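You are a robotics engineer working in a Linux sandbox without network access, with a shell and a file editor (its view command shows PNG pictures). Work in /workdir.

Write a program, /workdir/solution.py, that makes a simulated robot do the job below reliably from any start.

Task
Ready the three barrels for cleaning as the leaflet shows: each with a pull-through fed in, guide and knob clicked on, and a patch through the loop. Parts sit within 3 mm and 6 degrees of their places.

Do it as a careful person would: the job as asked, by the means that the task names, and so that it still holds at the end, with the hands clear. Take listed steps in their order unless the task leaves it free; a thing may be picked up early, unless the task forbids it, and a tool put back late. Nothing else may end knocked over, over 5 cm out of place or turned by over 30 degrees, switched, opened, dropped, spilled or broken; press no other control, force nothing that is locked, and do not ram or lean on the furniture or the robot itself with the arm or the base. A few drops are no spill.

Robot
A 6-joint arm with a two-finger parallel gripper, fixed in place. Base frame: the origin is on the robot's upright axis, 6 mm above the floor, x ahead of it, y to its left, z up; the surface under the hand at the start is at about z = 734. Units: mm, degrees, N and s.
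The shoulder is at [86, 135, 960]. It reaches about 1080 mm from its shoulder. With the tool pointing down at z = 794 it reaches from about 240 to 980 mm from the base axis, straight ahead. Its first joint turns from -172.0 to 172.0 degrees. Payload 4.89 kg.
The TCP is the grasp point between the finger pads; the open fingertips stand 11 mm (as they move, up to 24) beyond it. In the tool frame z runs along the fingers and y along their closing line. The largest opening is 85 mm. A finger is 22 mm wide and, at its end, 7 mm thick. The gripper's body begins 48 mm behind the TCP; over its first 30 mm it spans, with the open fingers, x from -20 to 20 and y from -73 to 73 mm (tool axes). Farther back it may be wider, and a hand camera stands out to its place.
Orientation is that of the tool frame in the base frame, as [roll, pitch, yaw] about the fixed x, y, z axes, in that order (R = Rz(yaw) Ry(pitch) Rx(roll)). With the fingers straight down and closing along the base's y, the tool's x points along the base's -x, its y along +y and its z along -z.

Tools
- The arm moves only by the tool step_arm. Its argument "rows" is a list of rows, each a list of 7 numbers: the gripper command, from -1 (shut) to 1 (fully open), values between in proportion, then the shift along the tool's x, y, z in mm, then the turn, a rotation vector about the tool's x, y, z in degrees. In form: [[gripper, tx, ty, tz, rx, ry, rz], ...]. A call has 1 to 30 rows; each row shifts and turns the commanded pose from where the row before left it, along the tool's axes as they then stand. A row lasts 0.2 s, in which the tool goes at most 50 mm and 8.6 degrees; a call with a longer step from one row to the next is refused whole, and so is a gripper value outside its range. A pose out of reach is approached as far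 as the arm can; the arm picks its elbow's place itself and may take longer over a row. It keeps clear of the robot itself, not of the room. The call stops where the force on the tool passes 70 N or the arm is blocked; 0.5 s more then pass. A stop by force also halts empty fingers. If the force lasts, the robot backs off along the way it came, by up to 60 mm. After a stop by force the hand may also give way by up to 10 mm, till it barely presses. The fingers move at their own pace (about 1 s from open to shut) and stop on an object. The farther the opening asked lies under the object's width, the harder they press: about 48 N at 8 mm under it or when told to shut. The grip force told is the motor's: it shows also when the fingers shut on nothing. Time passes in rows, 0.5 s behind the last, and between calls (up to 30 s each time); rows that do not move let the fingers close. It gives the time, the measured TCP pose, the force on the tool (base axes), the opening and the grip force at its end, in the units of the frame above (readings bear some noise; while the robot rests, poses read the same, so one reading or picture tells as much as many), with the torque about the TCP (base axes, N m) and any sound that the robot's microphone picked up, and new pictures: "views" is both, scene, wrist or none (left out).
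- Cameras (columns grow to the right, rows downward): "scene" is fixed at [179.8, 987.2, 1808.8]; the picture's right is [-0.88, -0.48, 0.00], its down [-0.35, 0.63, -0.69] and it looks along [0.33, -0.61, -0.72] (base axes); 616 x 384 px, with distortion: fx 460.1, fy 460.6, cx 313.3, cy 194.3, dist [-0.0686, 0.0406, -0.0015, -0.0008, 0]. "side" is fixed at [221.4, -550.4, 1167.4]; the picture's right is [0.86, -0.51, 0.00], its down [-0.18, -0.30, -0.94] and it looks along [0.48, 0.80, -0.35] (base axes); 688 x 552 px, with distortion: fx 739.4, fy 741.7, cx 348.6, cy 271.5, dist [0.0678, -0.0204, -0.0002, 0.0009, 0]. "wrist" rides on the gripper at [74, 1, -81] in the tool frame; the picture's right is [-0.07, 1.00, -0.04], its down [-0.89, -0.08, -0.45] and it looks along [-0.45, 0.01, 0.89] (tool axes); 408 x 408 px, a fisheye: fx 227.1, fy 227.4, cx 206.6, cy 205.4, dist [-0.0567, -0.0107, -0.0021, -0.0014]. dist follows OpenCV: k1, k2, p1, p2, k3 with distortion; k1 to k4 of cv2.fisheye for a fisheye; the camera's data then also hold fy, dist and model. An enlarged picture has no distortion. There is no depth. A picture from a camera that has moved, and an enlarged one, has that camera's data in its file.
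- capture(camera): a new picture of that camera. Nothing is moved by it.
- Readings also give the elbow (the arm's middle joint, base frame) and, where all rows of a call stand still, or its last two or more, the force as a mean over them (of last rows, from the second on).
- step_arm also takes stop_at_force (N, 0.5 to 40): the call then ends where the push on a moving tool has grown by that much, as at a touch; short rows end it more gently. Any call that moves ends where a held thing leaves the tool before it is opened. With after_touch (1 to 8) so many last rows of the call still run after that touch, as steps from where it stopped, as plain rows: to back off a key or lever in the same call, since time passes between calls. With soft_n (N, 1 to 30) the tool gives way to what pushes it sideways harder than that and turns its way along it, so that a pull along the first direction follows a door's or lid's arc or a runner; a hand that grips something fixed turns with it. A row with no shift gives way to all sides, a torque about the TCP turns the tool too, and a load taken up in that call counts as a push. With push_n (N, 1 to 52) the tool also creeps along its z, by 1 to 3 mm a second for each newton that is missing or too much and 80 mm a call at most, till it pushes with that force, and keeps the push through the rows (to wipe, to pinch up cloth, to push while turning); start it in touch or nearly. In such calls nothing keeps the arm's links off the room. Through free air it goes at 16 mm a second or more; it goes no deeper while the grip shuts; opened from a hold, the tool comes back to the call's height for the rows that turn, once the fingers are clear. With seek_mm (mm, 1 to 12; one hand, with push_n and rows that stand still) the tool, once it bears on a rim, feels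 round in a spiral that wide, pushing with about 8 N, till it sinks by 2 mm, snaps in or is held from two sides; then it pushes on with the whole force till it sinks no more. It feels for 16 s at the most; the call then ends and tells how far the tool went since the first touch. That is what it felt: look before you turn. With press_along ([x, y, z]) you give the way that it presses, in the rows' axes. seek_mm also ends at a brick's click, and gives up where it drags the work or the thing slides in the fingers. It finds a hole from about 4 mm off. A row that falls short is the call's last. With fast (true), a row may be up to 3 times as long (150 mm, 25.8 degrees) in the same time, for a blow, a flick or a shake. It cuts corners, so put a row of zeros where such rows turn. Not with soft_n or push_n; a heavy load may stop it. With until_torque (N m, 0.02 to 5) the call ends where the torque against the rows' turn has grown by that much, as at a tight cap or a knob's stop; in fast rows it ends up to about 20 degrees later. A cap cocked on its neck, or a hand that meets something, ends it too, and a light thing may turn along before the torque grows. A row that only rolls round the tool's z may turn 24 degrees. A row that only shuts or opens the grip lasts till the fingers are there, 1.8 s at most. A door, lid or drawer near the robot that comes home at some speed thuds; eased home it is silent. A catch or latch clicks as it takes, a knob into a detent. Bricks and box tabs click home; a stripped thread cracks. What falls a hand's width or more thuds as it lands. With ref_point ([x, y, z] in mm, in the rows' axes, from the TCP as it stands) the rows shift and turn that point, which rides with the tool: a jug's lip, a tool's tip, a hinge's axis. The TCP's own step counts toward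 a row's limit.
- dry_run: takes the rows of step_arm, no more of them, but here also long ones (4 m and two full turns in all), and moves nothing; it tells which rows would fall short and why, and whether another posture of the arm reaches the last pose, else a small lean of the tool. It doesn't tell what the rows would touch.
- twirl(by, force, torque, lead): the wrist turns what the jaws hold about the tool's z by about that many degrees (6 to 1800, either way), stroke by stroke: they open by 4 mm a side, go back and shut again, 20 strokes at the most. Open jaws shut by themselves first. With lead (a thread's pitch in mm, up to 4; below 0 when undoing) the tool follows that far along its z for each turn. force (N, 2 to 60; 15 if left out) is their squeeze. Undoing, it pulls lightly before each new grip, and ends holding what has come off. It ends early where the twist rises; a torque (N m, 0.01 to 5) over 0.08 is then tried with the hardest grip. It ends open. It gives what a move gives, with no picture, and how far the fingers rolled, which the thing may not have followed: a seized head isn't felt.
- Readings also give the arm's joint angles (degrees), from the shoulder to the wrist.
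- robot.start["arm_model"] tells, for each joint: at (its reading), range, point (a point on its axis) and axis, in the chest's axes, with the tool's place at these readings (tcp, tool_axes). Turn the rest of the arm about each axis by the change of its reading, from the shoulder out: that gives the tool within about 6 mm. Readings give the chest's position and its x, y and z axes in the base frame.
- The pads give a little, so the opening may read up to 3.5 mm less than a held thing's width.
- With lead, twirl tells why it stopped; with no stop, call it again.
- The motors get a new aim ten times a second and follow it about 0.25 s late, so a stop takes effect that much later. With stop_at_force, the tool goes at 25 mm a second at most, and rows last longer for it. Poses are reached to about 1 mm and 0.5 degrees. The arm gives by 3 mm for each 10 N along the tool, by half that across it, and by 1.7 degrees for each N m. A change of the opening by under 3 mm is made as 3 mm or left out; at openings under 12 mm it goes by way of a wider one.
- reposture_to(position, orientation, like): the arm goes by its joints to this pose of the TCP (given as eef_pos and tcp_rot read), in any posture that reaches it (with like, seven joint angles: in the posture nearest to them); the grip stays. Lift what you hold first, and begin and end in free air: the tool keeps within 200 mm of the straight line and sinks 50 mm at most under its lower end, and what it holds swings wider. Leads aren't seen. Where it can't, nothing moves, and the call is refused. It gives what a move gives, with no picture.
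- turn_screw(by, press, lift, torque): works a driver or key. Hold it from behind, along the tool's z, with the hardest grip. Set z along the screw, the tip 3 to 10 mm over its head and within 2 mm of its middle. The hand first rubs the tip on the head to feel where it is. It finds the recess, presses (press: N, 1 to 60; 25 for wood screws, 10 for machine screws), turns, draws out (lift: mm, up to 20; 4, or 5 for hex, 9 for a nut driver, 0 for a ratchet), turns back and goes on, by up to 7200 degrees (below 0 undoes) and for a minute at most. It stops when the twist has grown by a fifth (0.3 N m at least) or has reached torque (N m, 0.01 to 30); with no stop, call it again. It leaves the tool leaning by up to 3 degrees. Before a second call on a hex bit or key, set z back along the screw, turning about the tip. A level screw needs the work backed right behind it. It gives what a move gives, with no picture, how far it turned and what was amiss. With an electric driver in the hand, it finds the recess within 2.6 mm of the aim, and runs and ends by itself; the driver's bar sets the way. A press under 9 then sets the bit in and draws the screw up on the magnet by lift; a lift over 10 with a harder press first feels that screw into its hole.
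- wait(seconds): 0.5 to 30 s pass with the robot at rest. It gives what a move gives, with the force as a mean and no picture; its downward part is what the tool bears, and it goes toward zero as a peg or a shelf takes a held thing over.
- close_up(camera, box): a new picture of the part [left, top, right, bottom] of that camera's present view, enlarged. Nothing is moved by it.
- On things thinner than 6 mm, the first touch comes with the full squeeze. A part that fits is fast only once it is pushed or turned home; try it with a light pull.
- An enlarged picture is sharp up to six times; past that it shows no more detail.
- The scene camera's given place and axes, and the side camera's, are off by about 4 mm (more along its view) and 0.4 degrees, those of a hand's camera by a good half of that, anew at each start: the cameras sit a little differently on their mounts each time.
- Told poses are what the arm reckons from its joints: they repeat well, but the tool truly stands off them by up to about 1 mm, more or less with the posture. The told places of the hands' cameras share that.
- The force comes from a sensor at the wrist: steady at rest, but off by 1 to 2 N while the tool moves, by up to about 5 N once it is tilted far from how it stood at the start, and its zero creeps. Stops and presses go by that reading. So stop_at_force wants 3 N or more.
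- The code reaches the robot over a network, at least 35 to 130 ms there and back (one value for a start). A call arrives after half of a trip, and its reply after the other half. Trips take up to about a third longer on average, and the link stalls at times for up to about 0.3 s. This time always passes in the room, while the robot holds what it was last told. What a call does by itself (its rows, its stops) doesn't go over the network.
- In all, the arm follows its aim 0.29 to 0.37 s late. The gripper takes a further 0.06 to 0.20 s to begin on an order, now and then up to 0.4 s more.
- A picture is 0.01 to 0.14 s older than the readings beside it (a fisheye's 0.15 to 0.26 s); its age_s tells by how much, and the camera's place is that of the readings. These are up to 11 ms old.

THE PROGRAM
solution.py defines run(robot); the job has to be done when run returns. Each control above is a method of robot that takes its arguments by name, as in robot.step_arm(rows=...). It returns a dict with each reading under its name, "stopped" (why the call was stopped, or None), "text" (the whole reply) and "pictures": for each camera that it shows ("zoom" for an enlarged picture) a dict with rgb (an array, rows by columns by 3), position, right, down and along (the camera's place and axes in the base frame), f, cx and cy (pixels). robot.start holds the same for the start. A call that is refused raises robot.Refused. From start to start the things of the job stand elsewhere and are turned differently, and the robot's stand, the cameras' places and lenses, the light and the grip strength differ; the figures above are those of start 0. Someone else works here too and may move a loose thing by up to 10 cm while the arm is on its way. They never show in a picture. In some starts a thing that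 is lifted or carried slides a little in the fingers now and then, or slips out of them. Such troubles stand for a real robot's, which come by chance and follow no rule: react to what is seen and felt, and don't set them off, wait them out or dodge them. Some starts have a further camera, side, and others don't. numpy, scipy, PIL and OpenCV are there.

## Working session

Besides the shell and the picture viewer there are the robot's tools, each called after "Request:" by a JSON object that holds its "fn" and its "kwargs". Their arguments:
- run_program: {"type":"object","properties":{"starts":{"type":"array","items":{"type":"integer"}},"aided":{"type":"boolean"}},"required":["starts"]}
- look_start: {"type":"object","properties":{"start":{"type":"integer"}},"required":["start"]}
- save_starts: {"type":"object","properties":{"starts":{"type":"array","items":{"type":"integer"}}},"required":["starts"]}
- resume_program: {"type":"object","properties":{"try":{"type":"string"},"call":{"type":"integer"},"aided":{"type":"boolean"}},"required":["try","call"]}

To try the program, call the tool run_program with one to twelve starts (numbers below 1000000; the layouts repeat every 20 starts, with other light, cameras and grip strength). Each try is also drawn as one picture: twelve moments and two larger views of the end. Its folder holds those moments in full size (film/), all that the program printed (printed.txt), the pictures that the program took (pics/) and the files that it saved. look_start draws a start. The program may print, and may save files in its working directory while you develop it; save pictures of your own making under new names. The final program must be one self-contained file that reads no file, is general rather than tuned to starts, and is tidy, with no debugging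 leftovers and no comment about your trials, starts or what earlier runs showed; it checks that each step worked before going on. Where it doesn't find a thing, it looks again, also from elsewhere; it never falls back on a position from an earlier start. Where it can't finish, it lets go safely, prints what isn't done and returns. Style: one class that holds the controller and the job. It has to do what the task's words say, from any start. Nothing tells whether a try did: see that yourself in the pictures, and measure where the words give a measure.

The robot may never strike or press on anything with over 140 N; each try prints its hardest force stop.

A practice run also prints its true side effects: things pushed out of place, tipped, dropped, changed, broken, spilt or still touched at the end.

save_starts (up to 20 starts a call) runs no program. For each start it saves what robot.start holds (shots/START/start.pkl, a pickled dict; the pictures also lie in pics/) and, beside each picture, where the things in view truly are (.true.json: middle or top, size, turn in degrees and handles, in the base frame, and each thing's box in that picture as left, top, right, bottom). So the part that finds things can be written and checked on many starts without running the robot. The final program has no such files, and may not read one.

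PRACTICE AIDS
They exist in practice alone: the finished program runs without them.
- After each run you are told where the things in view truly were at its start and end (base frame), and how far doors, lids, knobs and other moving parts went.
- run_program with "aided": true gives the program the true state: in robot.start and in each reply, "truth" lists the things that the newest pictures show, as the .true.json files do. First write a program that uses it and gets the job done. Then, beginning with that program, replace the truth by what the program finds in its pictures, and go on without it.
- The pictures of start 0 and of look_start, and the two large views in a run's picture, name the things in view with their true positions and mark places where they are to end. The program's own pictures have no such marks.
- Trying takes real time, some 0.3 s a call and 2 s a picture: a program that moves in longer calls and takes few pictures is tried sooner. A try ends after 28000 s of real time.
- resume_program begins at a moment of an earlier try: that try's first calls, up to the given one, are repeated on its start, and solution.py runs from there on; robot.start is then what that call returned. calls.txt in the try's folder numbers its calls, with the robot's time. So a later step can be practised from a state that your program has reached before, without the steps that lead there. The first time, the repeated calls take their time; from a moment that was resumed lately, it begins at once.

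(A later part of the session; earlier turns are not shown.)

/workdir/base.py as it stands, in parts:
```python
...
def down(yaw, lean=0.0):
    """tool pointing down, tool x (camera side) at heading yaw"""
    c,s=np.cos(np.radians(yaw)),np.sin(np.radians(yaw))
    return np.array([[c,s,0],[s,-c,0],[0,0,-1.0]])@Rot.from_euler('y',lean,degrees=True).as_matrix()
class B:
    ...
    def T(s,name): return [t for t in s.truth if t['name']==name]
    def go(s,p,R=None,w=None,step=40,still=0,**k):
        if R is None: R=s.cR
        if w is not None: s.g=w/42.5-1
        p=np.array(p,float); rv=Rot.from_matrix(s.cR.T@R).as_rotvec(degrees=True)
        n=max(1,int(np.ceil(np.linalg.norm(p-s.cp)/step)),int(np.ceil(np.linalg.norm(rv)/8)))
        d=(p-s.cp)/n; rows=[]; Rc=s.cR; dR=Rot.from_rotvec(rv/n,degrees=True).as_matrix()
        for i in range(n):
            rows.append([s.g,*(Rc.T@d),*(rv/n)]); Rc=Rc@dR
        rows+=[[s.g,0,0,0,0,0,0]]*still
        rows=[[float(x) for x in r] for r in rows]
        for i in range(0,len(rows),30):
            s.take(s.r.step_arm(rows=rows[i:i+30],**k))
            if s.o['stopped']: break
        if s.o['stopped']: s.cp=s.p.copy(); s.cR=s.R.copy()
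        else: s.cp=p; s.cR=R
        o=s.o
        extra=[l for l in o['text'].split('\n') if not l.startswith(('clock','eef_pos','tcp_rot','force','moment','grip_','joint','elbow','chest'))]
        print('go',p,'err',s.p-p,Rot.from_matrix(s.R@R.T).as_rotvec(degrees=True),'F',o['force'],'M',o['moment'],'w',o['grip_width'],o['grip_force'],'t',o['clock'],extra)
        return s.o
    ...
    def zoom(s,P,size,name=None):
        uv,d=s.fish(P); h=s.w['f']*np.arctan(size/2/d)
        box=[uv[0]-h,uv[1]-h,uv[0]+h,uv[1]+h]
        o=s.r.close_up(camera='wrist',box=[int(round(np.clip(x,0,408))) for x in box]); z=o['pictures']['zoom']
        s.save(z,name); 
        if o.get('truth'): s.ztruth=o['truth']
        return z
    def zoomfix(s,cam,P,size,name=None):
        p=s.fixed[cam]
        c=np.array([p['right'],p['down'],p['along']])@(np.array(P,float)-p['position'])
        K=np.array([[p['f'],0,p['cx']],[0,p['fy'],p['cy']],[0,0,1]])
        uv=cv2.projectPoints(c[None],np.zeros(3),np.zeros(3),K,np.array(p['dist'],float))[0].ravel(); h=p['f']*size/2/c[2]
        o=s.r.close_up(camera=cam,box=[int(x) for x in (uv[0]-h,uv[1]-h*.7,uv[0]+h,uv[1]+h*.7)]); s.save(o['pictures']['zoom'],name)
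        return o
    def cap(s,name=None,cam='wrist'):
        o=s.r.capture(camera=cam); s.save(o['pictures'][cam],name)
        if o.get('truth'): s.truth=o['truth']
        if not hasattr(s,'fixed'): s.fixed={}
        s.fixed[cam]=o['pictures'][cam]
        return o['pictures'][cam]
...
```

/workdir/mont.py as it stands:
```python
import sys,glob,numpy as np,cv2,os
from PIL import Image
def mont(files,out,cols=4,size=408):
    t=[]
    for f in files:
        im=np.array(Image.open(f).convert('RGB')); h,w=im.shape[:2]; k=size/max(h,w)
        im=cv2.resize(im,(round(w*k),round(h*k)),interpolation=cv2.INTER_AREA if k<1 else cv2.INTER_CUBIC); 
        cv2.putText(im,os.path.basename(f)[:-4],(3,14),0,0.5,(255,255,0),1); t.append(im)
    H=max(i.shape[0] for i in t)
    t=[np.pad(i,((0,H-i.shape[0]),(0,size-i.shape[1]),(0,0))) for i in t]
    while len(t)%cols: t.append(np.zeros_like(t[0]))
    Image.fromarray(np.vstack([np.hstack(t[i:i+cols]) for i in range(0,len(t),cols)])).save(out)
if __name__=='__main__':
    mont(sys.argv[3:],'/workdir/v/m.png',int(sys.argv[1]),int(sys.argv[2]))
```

View /workdir/v/m.png

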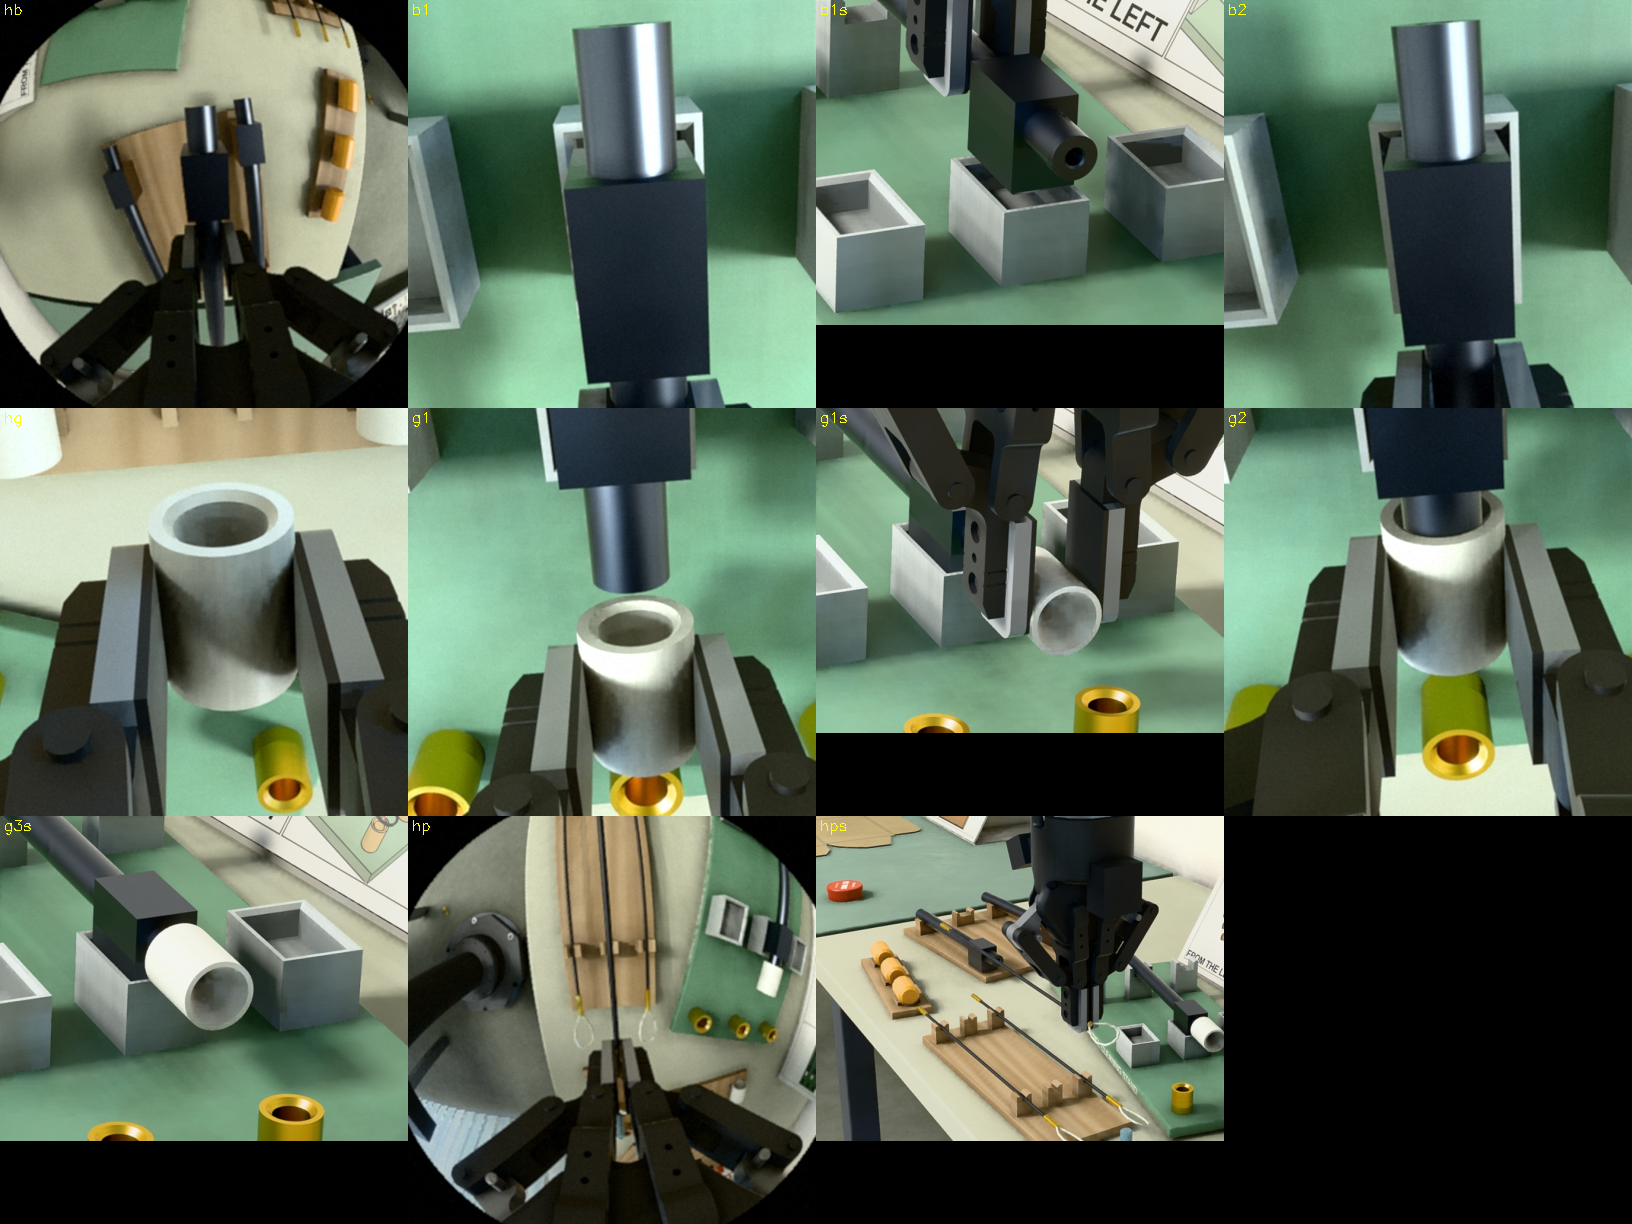

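```bash
cd /workdir; python3 - <<'EOF'
s=open('base.py').read()
i=s.index("        print('go'"); j=s.index("\n",i)
s=s[:i]+"        if getattr(s,'v',0) or o['stopped'] or 'heard' in o['text']: print('go',p,'e',s.p-p,'F',o.get('mean force',o['force']),'w',o['grip_width'],[e[:60] for e in extra if 'mean' not in e])"+s[j:]
open('base.py','w').write(s)
EOF
cat > e.py <<'EOF'
def H(y): return down(y)[:,0]
Z=np.array([0,0,1.])
def run(robot):
    b=B(robot); b.cap(cam='side'); b.g=-1
    o=np.array([753,162,734.]); sy=-102.65
    def W(x,y,z): return o+x*H(sy)+y*H(sy+90)+[0,0,z]
    def tr(n): b.cap(cam='scene'); print([(np.array([H(sy),H(sy+90),Z])@(t['centre']-o),t['yaw'],t['tilt'],t['foot_top_z']) for t in b.T(n)][1])
    b.go(W(375,0,130),down(sy+180)); b.go(W(375,0,63),still=2); tr('pull-through'); b.zoomfix('side',W(100,0,45),100,'p1s'); b.zoomfix('scene',W(100,0,45),100,'p1c');b.cap('p1')
    b.v=1
    b.go(W(114.7,0,63),step=5,stop_at_force=5,still=0); print(b.o.keys()); b.v=0; tr('pull-through'); b.zoomfix('side',W(130,0,45),100,'p2s')
    b.go(b.cp,w=16,still=4); b.go(b.cp+Z*80); tr('pull-through'); b.zoomfix('side',W(130,0,45),100,'p3s')
    P=np.array([570,423,754.]); gy=81.5
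    b.go(P+Z*120,down(gy),w=36); b.go(P+Z*19-2*H(gy),step=15); b.go(b.cp,w=0,still=4); b.go(P+Z*110,still=3); b.zoom(b.p-19*Z,60,'hk')
    b.go(P+Z*110,down(180)); b.go(W(-175,0,130),down(sy)); b.go(W(-172,0,44+19),still=2);  b.zoom(W(-145,0,45),70,'k1'); b.zoomfix('side',W(-145,0,45),120,'k1s')
    b.v=1
    for x in range(-164,-144,2):
        r=b.go(W(x,0,44+19),still=2); tr('pull-through')
        if np.linalg.norm(r['force'])>15: break
    b.zoom(W(-135,0,45),70,'k2'); b.zoomfix('side',W(130,0,45),100,'k2s')
EOF
cat base.py e.py > solution.py
```

```text
(no output)
```

Request:
{"fn": "resume_program", "kwargs": {"try": "005_start0", "call": 61, "aided": true}}

```text
start 0: the program ran to its end; ended at 132 s after 48 calls; force stops 0; side effects: pt knob1 is still touched; picture: runs/006_start0/film.png
truly, at the start (base frame, mm): cleaning stand middle [753.0, 162.0, 758.0], turned -103.0 degrees; pistol barrel middle [667.0, 471.0, 757.0], turned -86.0 degrees; pull-through middle [557.0, 161.0, 757.0], turned 1.0 degrees; rolled patch middle [569.0, -37.0, 768.0], turned -85.0 degrees; pistol barrel middle [710.0, 472.0, 757.0], turned -92.0 degrees; pull-through middle [585.0, 161.0, 757.0], turned -179.0 degrees; rolled patch middle [588.0, -95.0, 768.0], turned 24.0 degrees; pistol barrel middle [772.0, 492.0, 757.0], turned -84.0 degrees; pull-through middle [616.0, 162.0, 757.0], turned 1.0 degrees; rolled patch middle [611.0, -145.0, 768.0], turned 24.0 degrees; bore guide middle [657.0, -105.0, 753.0], turned -81.0 degrees; pull knob middle [578.0, 479.0, 754.0], turned 144.0 degrees; bore guide middle [707.0, -97.0, 753.0], turned -81.0 degrees; pull knob middle [570.0, 423.0, 754.0], turned 170.0 degrees; bore guide middle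 [757.0, -89.0, 753.0], turned -81.0 degrees; pull knob middle [561.0, 366.0, 754.0], turned 170.0 degrees
truly, at the end (base frame, mm): cleaning stand middle [753.0, 162.0, 758.0], turned -103.0 degrees; pistol barrel middle [667.0, 471.0, 757.0], turned -87.0 degrees; pull-through middle [557.0, 161.0, 757.0], turned 1.0 degrees; rolled patch middle [569.0, -37.0, 768.0], turned -85.0 degrees; pistol barrel middle [757.0, 179.0, 774.0], turned -102.0 degrees; pull-through middle [749.0, 145.0, 778.0], turned 167.0 degrees; rolled patch middle [588.0, -95.0, 768.0], turned 24.0 degrees; pistol barrel middle [772.0, 492.0, 757.0], turned -84.0 degrees; pull-through middle [616.0, 162.0, 757.0], turned 1.0 degrees; rolled patch middle [611.0, -145.0, 768.0], turned 24.0 degrees; bore guide middle [656.0, -106.0, 753.0], turned -152.0 degrees; pull knob middle [579.0, 479.0, 754.0], turned 167.0 degrees; bore guide middle [735.0, 81.0, 779.0], turned -39.0 degrees; pull knob middle [785.0, 301.0, 778.0], turned -8.0 degrees; bore guide middle [757.0, -89.0, 753.0], turned -134.0 degrees; pull knob middle [563.0, 366.0, 754.0], turned 166.0 degrees
(array([269.76,  -0.95,  46.  ]), 168.0, 90, [773.0, 788.0])
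go [727.88  50.08 797.  ] e [-0.48 -0.98 -0.6 ] F [-0.1, -0.3, -0.2] w 4.4 []
dict_keys(['stopped', 'text', 'clock', 'eef_pos', 'tcp_rot', 'force', 'moment', 'grip_width', 'grip_force', 'joint angles', 'elbow', "joints allow a turn about the tool's z of", 'chest position', 'chest axes', 'truth', 'pictures'])
(array([10.41, -0.74, 45.  ]), 167.0, 90, [772.0, 786.0])
(array([10.41, -0.74, 43.  ]), 167.0, 90, [771.0, 784.0])
go [788.92 322.02 797.  ] e [ 0.88 -1.12 -1.2 ] F [-0.09, 0.16, -0.3] w 21.6 []
(array([10.41, -0.74, 43.  ]), 167.0, 90, [771.0, 784.0])
go [788.48 320.07 797.  ] e [ 0.92 -0.57 -1.2 ] F [-0.2, 0.3, -0.37] w 21.6 []
(array([10.41, -0.74, 43.  ]), 167.0, 90, [771.0, 784.0])
go [788.04 318.12 797.  ] e [ 0.46 -1.32 -0.4 ] F [-0.25, 0.23, -0.2] w 21.6 []
(array([10.41, -0.74, 43.  ]), 167.0, 90, [771.0, 784.0])
go [787.6  316.16 797.  ] e [ 0.4  -0.66 -0.4 ] F [-0.13, 0.08, -0.21] w 21.6 []
(array([10.2 ,  0.24, 43.  ]), 167.0, 90, [771.0, 784.0])
go [787.16 314.21 797.  ] e [ 0.84 -1.01 -0.5 ] F [-0.42, 0.59, -0.26] w 21.6 []
(array([12.37, -0.3 , 43.  ]), 167.0, 90, [771.0, 784.0])
go [786.73 312.26 797.  ] e [ 0.87 -0.46 -0.5 ] F [-0.22, 0.01, -0.32] w 21.6 []
(array([13.34, -0.08, 43.  ]), 167.0, 90, [771.0, 784.0])
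go [786.29 310.31 797.  ] e [ 0.31 -1.41 -0.6 ] F [0.06, 0.39, -0.21] w 21.6 []
(array([16.49, -0.4 , 43.  ]), 167.0, 90, [771.0, 784.0])
go [785.85 308.36 797.  ] e [ 0.55 -0.66 -0.7 ] F [0.13, 0.23, -0.05] w 21.6 []
(array([17.46, -0.18, 43.  ]), 167.0, 90, [771.0, 784.0])
go [785.41 306.41 797.  ] e [ 0.99 -1.21 -1.  ] F [-0.48, 0.09, -0.12] w 21.6 []
(array([17.46, -0.18, 44.  ]), 167.0, 90, [771.0, 784.0])
go [784.97 304.46 797.  ] e [ 1.13 -0.56 -0.7 ] F [-0.13, 0.24, -0.03] w 21.6 []
(array([17.46, -0.18, 44.  ]), 167.0, 90, [771.0, 784.0])
```

```bash
cd /workdir/runs/006*; pwd; head -7 printed.txt | cut -c1-400;  python3 ../../mont.py 4 408 p1s.png p1.png p2s.png p3s.png hk.png k1.png k2.png k2s.png; cat calls.txt | tail -40 | tr '\n' ';'
```

```text
/workdir/runs/006_start0
(array([269.76,  -0.95,  46.  ]), 168.0, 90, [773.0, 788.0])
go [727.88  50.08 797.  ] e [-0.48 -0.98 -0.6 ] F [-0.1, -0.3, -0.2] w 4.4 []
dict_keys(['stopped', 'text', 'clock', 'eef_pos', 'tcp_rot', 'force', 'moment', 'grip_width', 'grip_force', 'joint angles', 'elbow', "joints allow a turn about the tool's z of", 'chest position', 'chest axes', 'truth', 'pictures'])
(array([10.41, -0.74, 45.  ]), 167.0, 90, [772.0, 786.0])
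(array([10.41, -0.74, 43.  ]), 167.0, 90, [771.0, 784.0])
go [788.92 322.02 797.  ] e [ 0.88 -1.12 -1.2 ] F [-0.09, 0.16, -0.3] w 21.6 []
(array([10.41, -0.74, 43.  ]), 167.0, 90, [771.0, 784.0])
70 93.5 s step_arm;71 98.8 s step_arm;72 98.8 s capture;73 98.9 s close_up;74 100.9 s step_arm;75 102.0 s step_arm;76 102.0 s capture;77 102.0 s close_up;78 105.2 s step_arm;79 107.3 s step_arm;80 109.5 s step_arm;81 111.4 s step_arm;82 111.4 s close_up;83 114.7 s step_arm;84 117.4 s step_arm;85 118.8 s step_arm;86 118.9 s close_up;87 119.0 s close_up;88 120.5 s step_arm;89 120.5 s capture;90 121.8 s step_arm;91 121.8 s capture;92 123.0 s step_arm;93 123.1 s capture;94 124.3 s step_arm;95 124.4 s capture;96 125.6 s step_arm;97 125.7 s capture;98 126.9 s step_arm;99 127.0 s capture;100 128.2 s step_arm;101 128.3 s capture;102 129.5 s step_arm;103 129.6 s capture;104 130.8 s step_arm;105 130.9 s capture;106 132.1 s step_arm;107 132.2 s capture;108 132.2 s close_up;109 132.4 s close_up;
```

View /workdir/v/m.png

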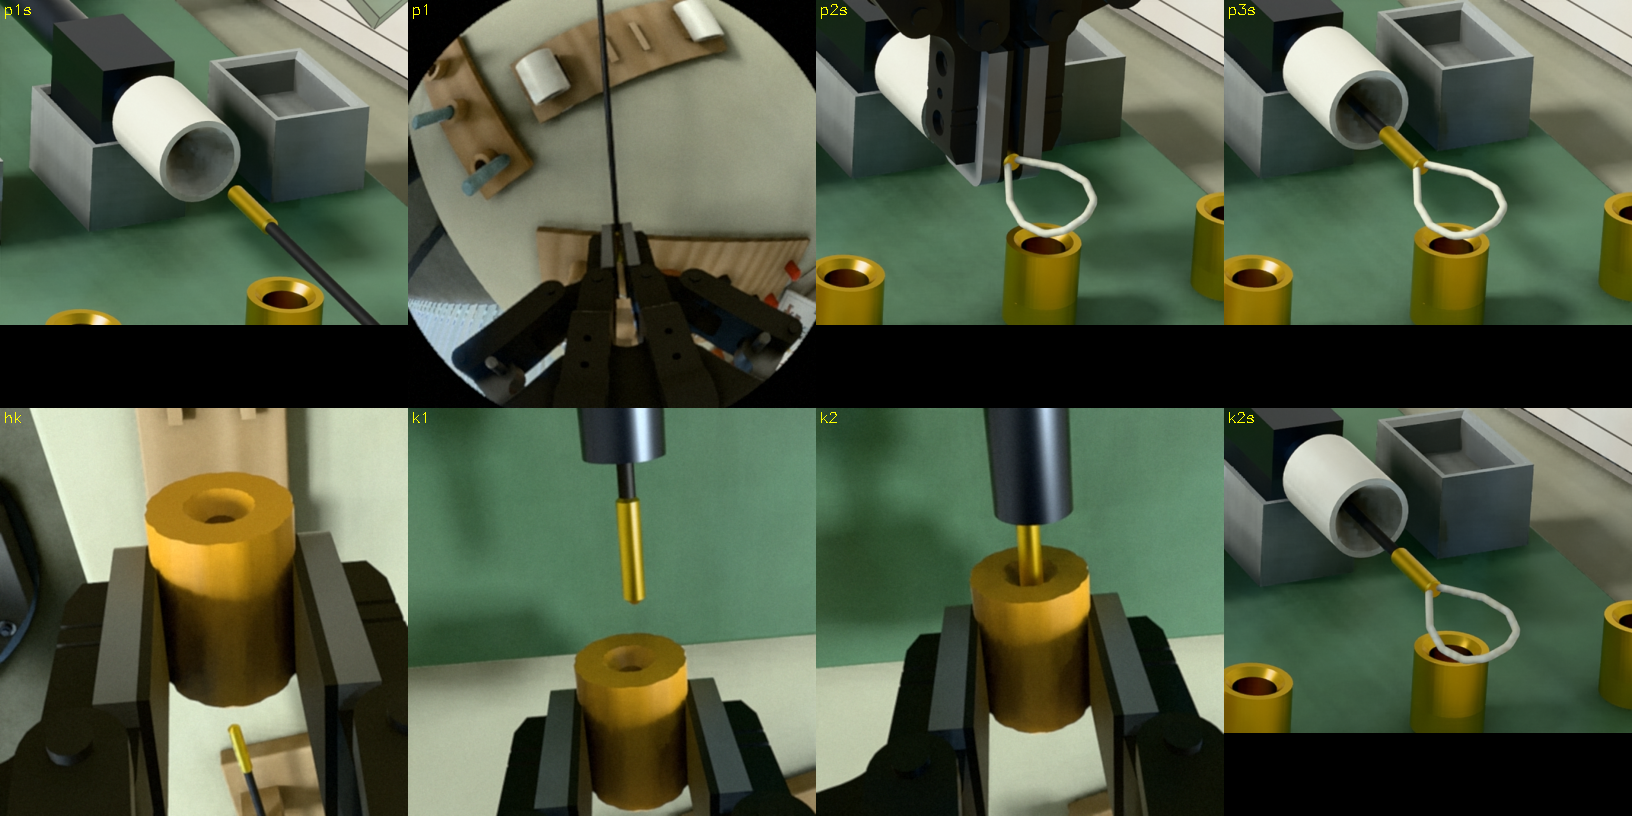

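```bash
cd /workdir; cat > e.py <<'EOF'
def H(y): return down(y)[:,0]
Z=np.array([0,0,1.])
def run(robot):
    b=B(robot); b.cap(cam='side'); b.g=-1
    o=np.array([753,162,734.]); sy=-102.65
    def W(x,y,z): return o+x*H(sy)+y*H(sy+90)+[0,0,z]
    def tr(*ns): b.cap(cam='scene'); print([[(np.array([H(sy),H(sy+90),Z])@(t['centre']-o),t['tilt'],t['foot_top_z']) for t in b.T(n)][1] for n in ns])
    b.cp=W(-146,0,63); b.cR=down(sy)
    b.v=1
    for x in range(-144,-132,1):
        r=b.go(W(x,0,44+19),still=2); tr('pull-through','pull knob')
        if np.linalg.norm(r['force'])>8 or 'snap' in r['text']: break
    print(r['text'])
    b.zoom(W(-125,0,45),70,'k2'); b.zoomfix('side',W(130,0,45),100,'k2s')
    b.go(b.cp-10*H(sy),step=2); tr('pull-through','pull knob')
    b.go(b.cp,w=34,still=4); b.go(b.cp+Z*80,step=15);  tr('pull-through','pull knob'); b.zoomfix('side',W(130,0,45),100,'k3s'); b.zoomfix('side',W(-130,0,45),100,'k3t')
    b.v=0
    P=np.array([588,-95,794.])
    b.go(P+Z*80,down(sy)); b.go(P+Z*80,down(180),w=24); b.go(P+Z*9,step=15); b.v=1; b.go(b.cp,w=0,still=4); b.go(P+Z*80,step=15); b.zoom(b.p-35*Z,70,'hr')
    b.go(W(145.2,0,125),down(sy-90),still=2);  b.zoom(W(140,0,45),70,'r1')
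    b.go(W(145.2,0,68),step=3,stop_at_force=4);  b.zoom(W(140,0,45),70,'r2'); b.go(b.cp,w=24,still=4); b.go(b.cp+Z*80,step=15); tr('pull-through','rolled patch'); b.zoomfix('side',W(130,0,45),100,'r3s')
EOF
cat base.py e.py > solution.py
```

```text
(no output)
```

Request:
{"fn": "resume_program", "kwargs": {"try": "006_start0", "call": 109, "aided": true}}

```text
start 0: the program ran to its end; ended at 175 s after 49 calls; force stops 0; side effects: none; picture: runs/007_start0/film.png
truly, at the start (base frame, mm): cleaning stand middle [753.0, 162.0, 758.0], turned -103.0 degrees; pistol barrel middle [667.0, 471.0, 757.0], turned -86.0 degrees; pull-through middle [557.0, 161.0, 757.0], turned 1.0 degrees; rolled patch middle [569.0, -37.0, 768.0], turned -85.0 degrees; pistol barrel middle [710.0, 472.0, 757.0], turned -92.0 degrees; pull-through middle [585.0, 161.0, 757.0], turned -179.0 degrees; rolled patch middle [588.0, -95.0, 768.0], turned 24.0 degrees; pistol barrel middle [772.0, 492.0, 757.0], turned -84.0 degrees; pull-through middle [616.0, 162.0, 757.0], turned 1.0 degrees; rolled patch middle [611.0, -145.0, 768.0], turned 24.0 degrees; bore guide middle [657.0, -105.0, 753.0], turned -81.0 degrees; pull knob middle [578.0, 479.0, 754.0], turned 144.0 degrees; bore guide middle [707.0, -97.0, 753.0], turned -81.0 degrees; pull knob middle [570.0, 423.0, 754.0], turned 170.0 degrees; bore guide middle [757.0, -89.0, 753.0], turned -81.0 degrees; pull knob middle [561.0, 366.0, 754.0], turned 170.0 degrees
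truly, at the end (base frame, mm): cleaning stand middle [753.0, 162.0, 758.0], turned -103.0 degrees; pistol barrel middle [667.0, 471.0, 757.0], turned -87.0 degrees; pull-through middle [557.0, 161.0, 757.0], turned 1.0 degrees; rolled patch middle [569.0, -37.0, 768.0], turned -85.0 degrees; pistol barrel middle [756.0, 179.0, 774.0], turned -102.0 degrees; pull-through middle [748.0, 139.0, 778.0], turned -12.0 degrees; rolled patch middle [736.0, 43.0, 751.0], turned 33.0 degrees; pistol barrel middle [772.0, 492.0, 757.0], turned -84.0 degrees; pull-through middle [616.0, 162.0, 757.0], turned 1.0 degrees; rolled patch middle [611.0, -145.0, 768.0], turned 24.0 degrees; bore guide middle [656.0, -106.0, 753.0], turned -152.0 degrees; pull knob middle [579.0, 479.0, 754.0], turned 167.0 degrees; bore guide middle [735.0, 81.0, 779.0], turned -39.0 degrees; pull knob middle [787.0, 293.0, 757.0], turned -10.0 degrees; bore guide middle [757.0, -89.0, 753.0], turned -134.0 degrees; pull knob middle [563.0, 366.0, 754.0], turned 166.0 degrees
   43.  ]), 90, [766.0, 789.0])]
go [783.   295.67 797.  ] e [ 0.4  -0.77 -1.3 ] F [-0.12, 0.38, -0.05] w 21.6 []
[(array([21.59, -0.28, 44.  ]), 90, [771.0, 784.0]), (array([-133.41,    0.8 ,   43.  ]), 90, [766.0, 789.0])]
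go [782.78 294.7  797.  ] e [ 0.22 -0.8  -0.6 ] F [-0.29, 0.22, -0.27] w 21.6 []
[(array([22.56, -0.06, 44.  ]), 90, [771.0, 784.0]), (array([-132.44,    1.02,   44.  ]), 90, [766.0, 789.0])]
go [782.56 293.72 797.  ] e [ 1.04 -0.92 -0.5 ] F [-0.21, 0.43, -0.41] w 21.6 []
[(array([23.54,  0.16, 44.  ]), 90, [771.0, 784.0]), (array([-131.46,    1.24,   44.  ]), 90, [766.0, 789.0])]
go [782.35 292.75 797.  ] e [ 0.65 -1.15 -0.8 ] F [-0.33, 0.32, -0.38] w 21.6 []
[(array([24.51,  0.38, 44.  ]), 90, [772.0, 784.0]), (array([-130.49,    1.46,   44.  ]), 90, [766.0, 789.0])]
go [782.13 291.77 797.  ] e [ 0.37 -0.47 -1.  ] F [-0.36, 1.24, -0.31] w 21.6 []
[(array([24.51,  0.38, 44.  ]), 90, [771.0, 784.0]), (array([-130.27,    0.48,   43.  ]), 90, [766.0, 789.0])]
clock: 148.0
eef_pos: [782.5, 291.3, 796.0]
tcp_rot: [180.0, -0.1, -102.7]
force: [-0.4, 1.4, -0.4]
mean force: [-0.36, 1.24, -0.31]
moment: [-0.05, -0.09, -0.03]
grip_width: 21.6
grip_force: 48.3
joint angles: [12.1, 50.3, 0.0, 69.3, 119.5, 90.1, -65.2]
elbow: [378.0, 74.9, 1231.9]
joints allow a turn about the tool's z of: [240.0, -110.0]
chest position: [0.0, 0.1, 959.9]
chest axes: [[1.0, 0.0, 0.0], [0.0, 1.0, 0.0], [0.0, 0.0, 1.0]]
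go [784.32 301.53 797.  ] e [ 0.68 -0.53 -0.7 ] F [-0.3, 0.5, -0.1] w 21.6 []
[(array([24.51,  0.38, 44.  ]), 90, [771.0, 784.0]), (array([-140.46,    0.25,   44.  ]), 90, [766.0, 789.0])]
go [784.32 301.53 797.  ] e [ 0.68 -0.43 -0.7 ] F [-0.49, 0.04, -0.01] w 34.0 []
go [784.32 301.53 877.  ] e [ 0.58 -0.43 -1.  ] F [-0.1, -0.2, -0.2] w 34.0 []
[(array([24.73, -0.6 , 44.  ]), 90, [771.0, 784.0]), (array([-135.27,    4.49,   23.  ]), 90, [743.0, 771.0])]
go [588. -95. 803.] e [ 1.3 -0.5  0.4] F [-0.41, 0.42, 0.12] w 5.6 []
go [588. -95. 874.] e [ 1.1 -0.3  0.4] F [-0.1, 0.0, -0.7] w 5.6 []
go [721.2   20.32 859.  ] e [ 1.5  -0.22 -0.2 ] F [0.25, 0.07, -0.09] w 5.6 []
go [721.2   20.32 802.  ] e [ 1.6  -1.02 29.5 ] F [0.1, 0.5, 1.8] w 5.6 ['stopped in row 12: the force on the tool changed by as much ']
go [722.8  19.3 831.5] e [0.  0.  0.1] F [-0.32, 0.38, 0.19] w 24.0 []
go [722.8  19.3 911.5] e [-0.6  0.4 -0.5] F [-0.4, -0.1, -0.6] w 24.0 []
[(array([23.54,  0.16, 44.  ]), 90, [767.0, 788.0]), (array([119.83,   9.47,  17.  ]), 90, [746.0, 755.0])]
```

```bash
cd /workdir/runs/007*; head -22 printed.txt | cut -c1-200;  python3 ../../mont.py 4 408 k2.png k2s.png k3s.png k3t.png hr.png r1.png r2.png r3s.png
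```

```text
go [784.54 302.5  797.  ] e [ 0.46 -1.3  -1.1 ] F [-0.46, 0.35, -0.08] w 21.6 []
[(array([17.46, -0.18, 43.  ]), 90, [771.0, 784.0]), (array([-140.46,    0.25,   43.  ]), 90, [766.0, 789.0])]
go [784.32 301.53 797.  ] e [ 0.68 -0.33 -1.1 ] F [-0.49, 0.39, -0.02] w 21.6 []
[(array([17.46, -0.18, 43.  ]), 90, [771.0, 784.0]), (array([-140.46,    0.25,   43.  ]), 90, [766.0, 789.0])]
go [784.1  300.55 797.  ] e [ 0.4  -0.65 -1.1 ] F [-0.12, 0.44, -0.15] w 21.6 []
[(array([17.46, -0.18, 43.  ]), 90, [771.0, 784.0]), (array([-138.51,    0.68,   43.  ]), 90, [766.0, 789.0])]
go [783.88 299.58 797.  ] e [ 1.02 -0.58 -1.  ] F [-0.31, 0.38, -0.25] w 21.6 []
[(array([17.46, -0.18, 44.  ]), 90, [771.0, 784.0]), (array([-137.54,    0.9 ,   43.  ]), 90, [766.0, 789.0])]
go [783.66 298.6  797.  ] e [ 0.44 -1.   -1.1 ] F [-0.32, 0.6, 0.01] w 21.6 []
[(array([18.44,  0.04, 44.  ]), 90, [771.0, 784.0]), (array([-136.56,    1.12,   43.  ]), 90, [766.0, 789.0])]
go [783.44 297.63 797.  ] e [ 0.46 -1.33 -1.3 ] F [-0.28, 0.5, 0.05] w 21.6 []
[(array([19.63, -0.72, 44.  ]), 90, [771.0, 784.0]), (array([-135.37,    0.36,   43.  ]), 90, [766.0, 789.0])]
go [783.22 296.65 797.  ] e [ 0.68 -0.35 -1.3 ] F [-0.25, 0.39, -0.02] w 21.6 []
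[(array([19.63, -0.72, 44.  ]), 90, [771.0, 784.0]), (array([-135.37,    0.36,   43.  ]), 90, [766.0, 789.0])]
go [783.   295.67 797.  ] e [ 0.4  -0.77 -1.3 ] F [-0.12, 0.38, -0.05] w 21.6 []
[(array([21.59, -0.28, 44.  ]), 90, [771.0, 784.0]), (array([-133.41,    0.8 ,   43.  ]), 90, [766.0, 789.0])]
go [782.78 294.7  797.  ] e [ 0.22 -0.8  -0.6 ] F [-0.29, 0.22, -0.27] w 21.6 []
[(array([22.56, -0.06, 44.  ]), 90, [771.0, 784.0]), (array([-132.44,    1.02,   44.  ]), 90, [766.0, 789.0])]
go [782.56 293.72 797.  ] e [ 1.04 -0.92 -0.5 ] F [-0.21, 0.43, -0.41] w 21.6 []
[(array([23.54,  0.16, 44.  ]), 90, [771.0, 784.0]), (array([-131.46,    1.24,   44.  ]), 90, [766.0, 789.0])]
go [782.35 292.75 797.  ] e [ 0.65 -1.15 -0.8 ] F [-0.33, 0.32, -0.38] w 21.6 []
[(array([24.51,  0.38, 44.  ]), 90, [772.0, 784.0]), (array([-130.49,    1.46,   44.  ]), 90, [766.0, 789.0])]
```

View /workdir/v/m.png

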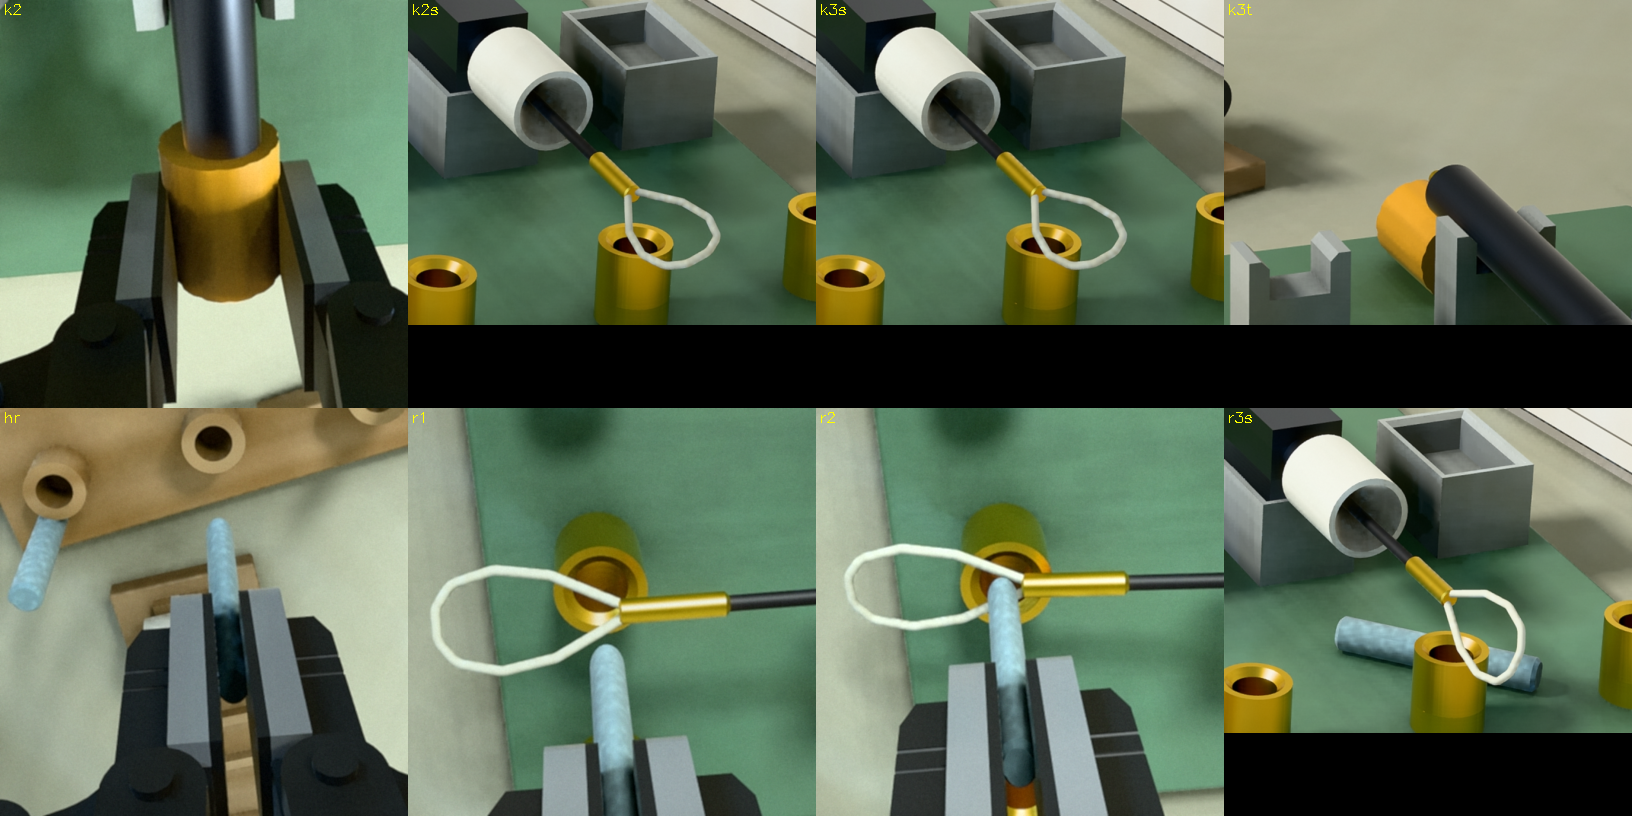

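```bash
cd /workdir; cat > e.py <<'EOF'
def H(y): return down(y)[:,0]
Z=np.array([0,0,1.])
def run(robot):
    b=B(robot); b.cap(cam='side'); b.g=-1
    o=np.array([753,162,734.]); sy=-102.65
    A=np.array([H(sy),H(sy+90),Z])
    def W(x,y,z): return o+x*H(sy)+y*H(sy+90)+[0,0,z]
    def tr(*ns): b.cap(cam='scene'); print(A@(b.p-o),'F',A@b.o.get('mean force',b.o['force']),*[[(A@(t['centre']-o)).round(1).tolist()+t['foot_top_z'] for t in b.T(n)][1] for n in ns])
    b.cp=W(-146,0,63); b.cR=down(sy)
    for x in range(-145,-132,1):
        r=b.go(W(x,0,62),still=2); tr('pull-through','pull knob')
        if np.linalg.norm(r['force'])>12 or 'snap' in r['text']: break
    b.zoom(W(-125,0,45),70,'k2'); b.zoomfix('side',W(130,0,45),100,'k2s')
    b.go(b.cp+Z*1.5,step=2)
    b.go(b.cp-9.8*H(sy),step=2); tr('pull-through','pull knob')
    b.go(b.cp,w=34,still=4); b.go(b.cp+Z*80,step=15);  tr('pull-through','pull knob'); b.zoomfix('side',W(130,0,45),100,'k3s'); b.zoomfix('side',W(-130,0,45),100,'k3t')
    P=np.array([588,-95,794.])
    b.go(P+Z*80,down(sy)); b.go(P+Z*80,down(180),w=24); b.go(P+Z*9,step=15); b.go(b.cp,w=6,still=4); print(b.o['grip_width'],b.o['grip_force']); b.go(P+Z*80,step=15); b.zoom(b.p-35*Z,70,'hr')
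    b.go(W(145.2,0,125),down(sy-90),still=2);  b.zoom(W(140,0,45),70,'r1')
    b.go(W(145.2,0,68),step=3,stop_at_force=4);  b.zoom(W(140,0,45),70,'r2'); b.go(b.cp,w=24,still=4); b.go(b.cp+Z*80,step=15); tr('pull-through','rolled patch'); b.zoomfix('side',W(130,0,45),100,'r3s')
EOF
cat base.py e.py > solution.py
```

```text
(no output)
```

Request:
{"fn": "resume_program", "kwargs": {"try": "006_start0", "call": 109, "aided": true}}

```text
start 0: the program ran to its end; ended at 177 s after 52 calls; force stops 0; side effects: none; picture: runs/008_start0/film.png
truly, at the start (base frame, mm): cleaning stand middle [753.0, 162.0, 758.0], turned -103.0 degrees; pistol barrel middle [667.0, 471.0, 757.0], turned -86.0 degrees; pull-through middle [557.0, 161.0, 757.0], turned 1.0 degrees; rolled patch middle [569.0, -37.0, 768.0], turned -85.0 degrees; pistol barrel middle [710.0, 472.0, 757.0], turned -92.0 degrees; pull-through middle [585.0, 161.0, 757.0], turned -179.0 degrees; rolled patch middle [588.0, -95.0, 768.0], turned 24.0 degrees; pistol barrel middle [772.0, 492.0, 757.0], turned -84.0 degrees; pull-through middle [616.0, 162.0, 757.0], turned 1.0 degrees; rolled patch middle [611.0, -145.0, 768.0], turned 24.0 degrees; bore guide middle [657.0, -105.0, 753.0], turned -81.0 degrees; pull knob middle [578.0, 479.0, 754.0], turned 144.0 degrees; bore guide middle [707.0, -97.0, 753.0], turned -81.0 degrees; pull knob middle [570.0, 423.0, 754.0], turned 170.0 degrees; bore guide middle [757.0, -89.0, 753.0], turned -81.0 degrees; pull knob middle [561.0, 366.0, 754.0], turned 170.0 degrees
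truly, at the end (base frame, mm): cleaning stand middle [753.0, 162.0, 758.0], turned -103.0 degrees; pistol barrel middle [667.0, 471.0, 757.0], turned -87.0 degrees; pull-through middle [557.0, 161.0, 757.0], turned 1.0 degrees; rolled patch middle [570.0, -38.0, 768.0], turned -86.0 degrees; pistol barrel middle [756.0, 179.0, 774.0], turned -102.0 degrees; pull-through middle [747.0, 141.0, 778.0], turned -12.0 degrees; rolled patch middle [707.0, 43.0, 751.0], turned 160.0 degrees; pistol barrel middle [772.0, 492.0, 757.0], turned -84.0 degrees; pull-through middle [616.0, 162.0, 757.0], turned 1.0 degrees; rolled patch middle [613.0, -147.0, 768.0], turned 27.0 degrees; bore guide middle [656.0, -106.0, 753.0], turned -152.0 degrees; pull knob middle [579.0, 479.0, 754.0], turned 167.0 degrees; bore guide middle [735.0, 81.0, 779.0], turned -39.0 degrees; pull knob middle [789.0, 278.0, 757.0], turned -16.0 degrees; bore guide middle [757.0, -89.0, 753.0], turned -134.0 degrees; pull knob middle [563.0, 366.0, 754.0], turned 166.0 degrees
[-144.18    0.84   61.1 ] F [-0.38 -0.49 -0.07] [17.5, -0.2, 43.0, 771.0, 784.0] [-141.7, 1.0, 43.0, 765.0, 788.0]
[-142.97    0.91   61.1 ] F [-0.65 -0.16 -0.24] [17.5, -0.2, 43.0, 771.0, 784.0] [-140.7, 1.2, 43.0, 765.0, 788.0]
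[-142.95    0.81   61.1 ] F [-0.69 -0.09 -0.26] [17.5, -0.2, 43.0, 771.0, 784.0] [-140.7, 1.2, 43.0, 765.0, 788.0]
[-141.45    0.54   61.  ] F [-0.3  -0.25 -0.36] [17.5, -0.2, 43.0, 771.0, 784.0] [-138.5, 0.7, 42.0, 765.0, 788.0]
[-140.09    0.43   60.9 ] F [-0.29 -0.46 -0.16] [17.5, -0.2, 43.0, 771.0, 784.0] [-137.5, 0.9, 42.0, 765.0, 788.0]
[-139.64    1.15   61.1 ] F [-0.71 -0.63  0.15] [18.4, 0.0, 43.0, 771.0, 784.0] [-136.6, 1.1, 43.0, 765.0, 788.0]
[-138.28    1.04   61.5 ] F [-0.91 -0.42  0.59] [19.4, 0.3, 44.0, 771.0, 784.0] [-135.6, 1.3, 43.0, 765.0, 788.0]
[-137.38    0.22   61.4 ] F [-0.24 -0.42 -0.05] [20.6, -0.5, 44.0, 771.0, 784.0] [-134.4, 0.6, 43.0, 765.0, 788.0]
[-136.71    0.88   61.5 ] F [-0.16 -0.47 -0.1 ] [20.6, -0.5, 44.0, 771.0, 784.0] [-134.4, 0.6, 43.0, 765.0, 788.0]
[-135.18    0.92   61.6 ] F [-0.09 -0.46 -0.12] [22.6, -0.1, 44.0, 771.0, 784.0] [-132.4, 1.0, 43.0, 765.0, 788.0]
[-133.92    0.79   61.4 ] F [-0.34 -0.19 -0.14] [23.5, 0.2, 44.0, 771.0, 784.0] [-131.5, 1.2, 43.0, 765.0, 788.0]
[-133.92    0.79   61.4 ] F [-0.43 -0.16 -0.21] [23.5, 0.2, 44.0, 771.0, 784.0] [-131.5, 1.2, 43.0, 765.0, 788.0]
[-132.47    0.71   61.4 ] F [-1.29 -0.2   0.  ] [24.5, 0.4, 44.0, 771.0, 784.0] [-130.3, 0.5, 43.0, 765.0, 788.0]
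[-142.21    0.26   62.5 ] F [ 0.01 -0.51 -0.2 ] [23.5, 0.2, 44.0, 771.0, 784.0] [-139.5, 0.5, 44.0, 766.0, 789.0]
[-142.44    0.83  142.4 ] F [-0.3  -0.48 -0.5 ] [23.5, 0.2, 44.0, 771.0, 784.0] [-136.1, -0.8, 29.0, 743.0, 782.0]
7.2 3.9
go [721.2   20.32 802.  ] e [ 1.2  -1.22 29.  ] F [-0.2, -0.2, 2.0] w 7.6 ['stopped in row 12: the force on the tool changed by as much ']
[146.09   1.63 176.6 ] F [-0.45 -0.72 -0.8 ] [21.8, -1.3, 44.0, 771.0, 784.0] [126.2, -18.8, 17.0, 744.0, 757.0]
```

```bash
cd /workdir/runs/008*; python3 ../../mont.py 4 408 k2.png k2s.png k3s.png k3t.png hr.png r1.png r2.png r3s.png
```

```text
(no output)
```

View /workdir/v/m.png

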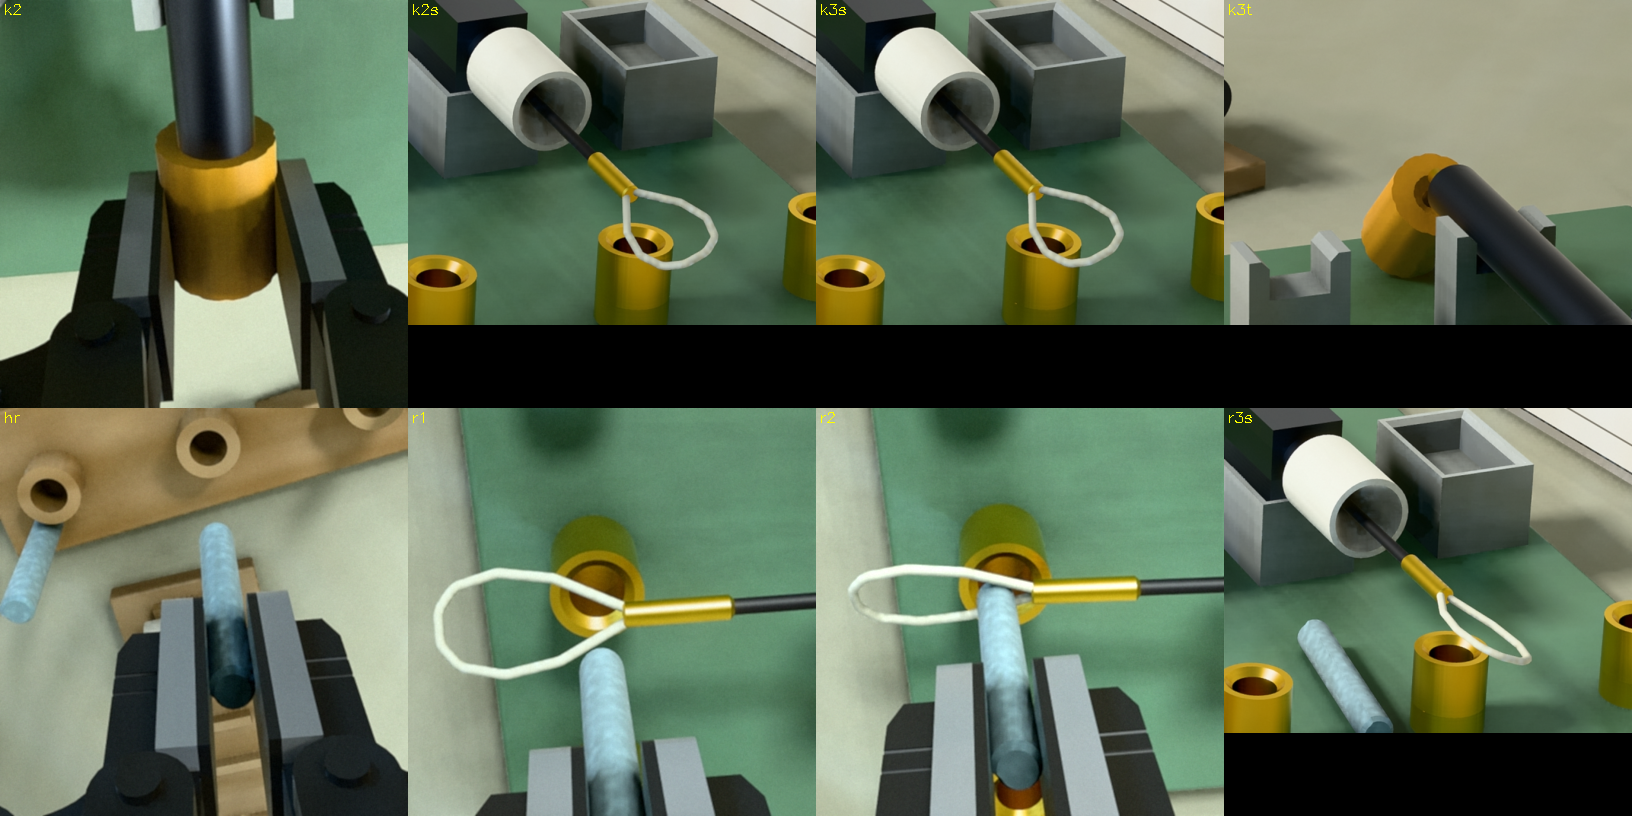

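```bash
cd /workdir; sed -i 's/W(x,0,62)/W(x,0,60)/; s/b.go(b.cp+Z\*1.5,step=2)/b.go(b.cp+Z*3.5,step=2)\n    if "snap" not in r["text"]: return/' e.py; cat base.py e.py > solution.py
```

```text
(no output)
```

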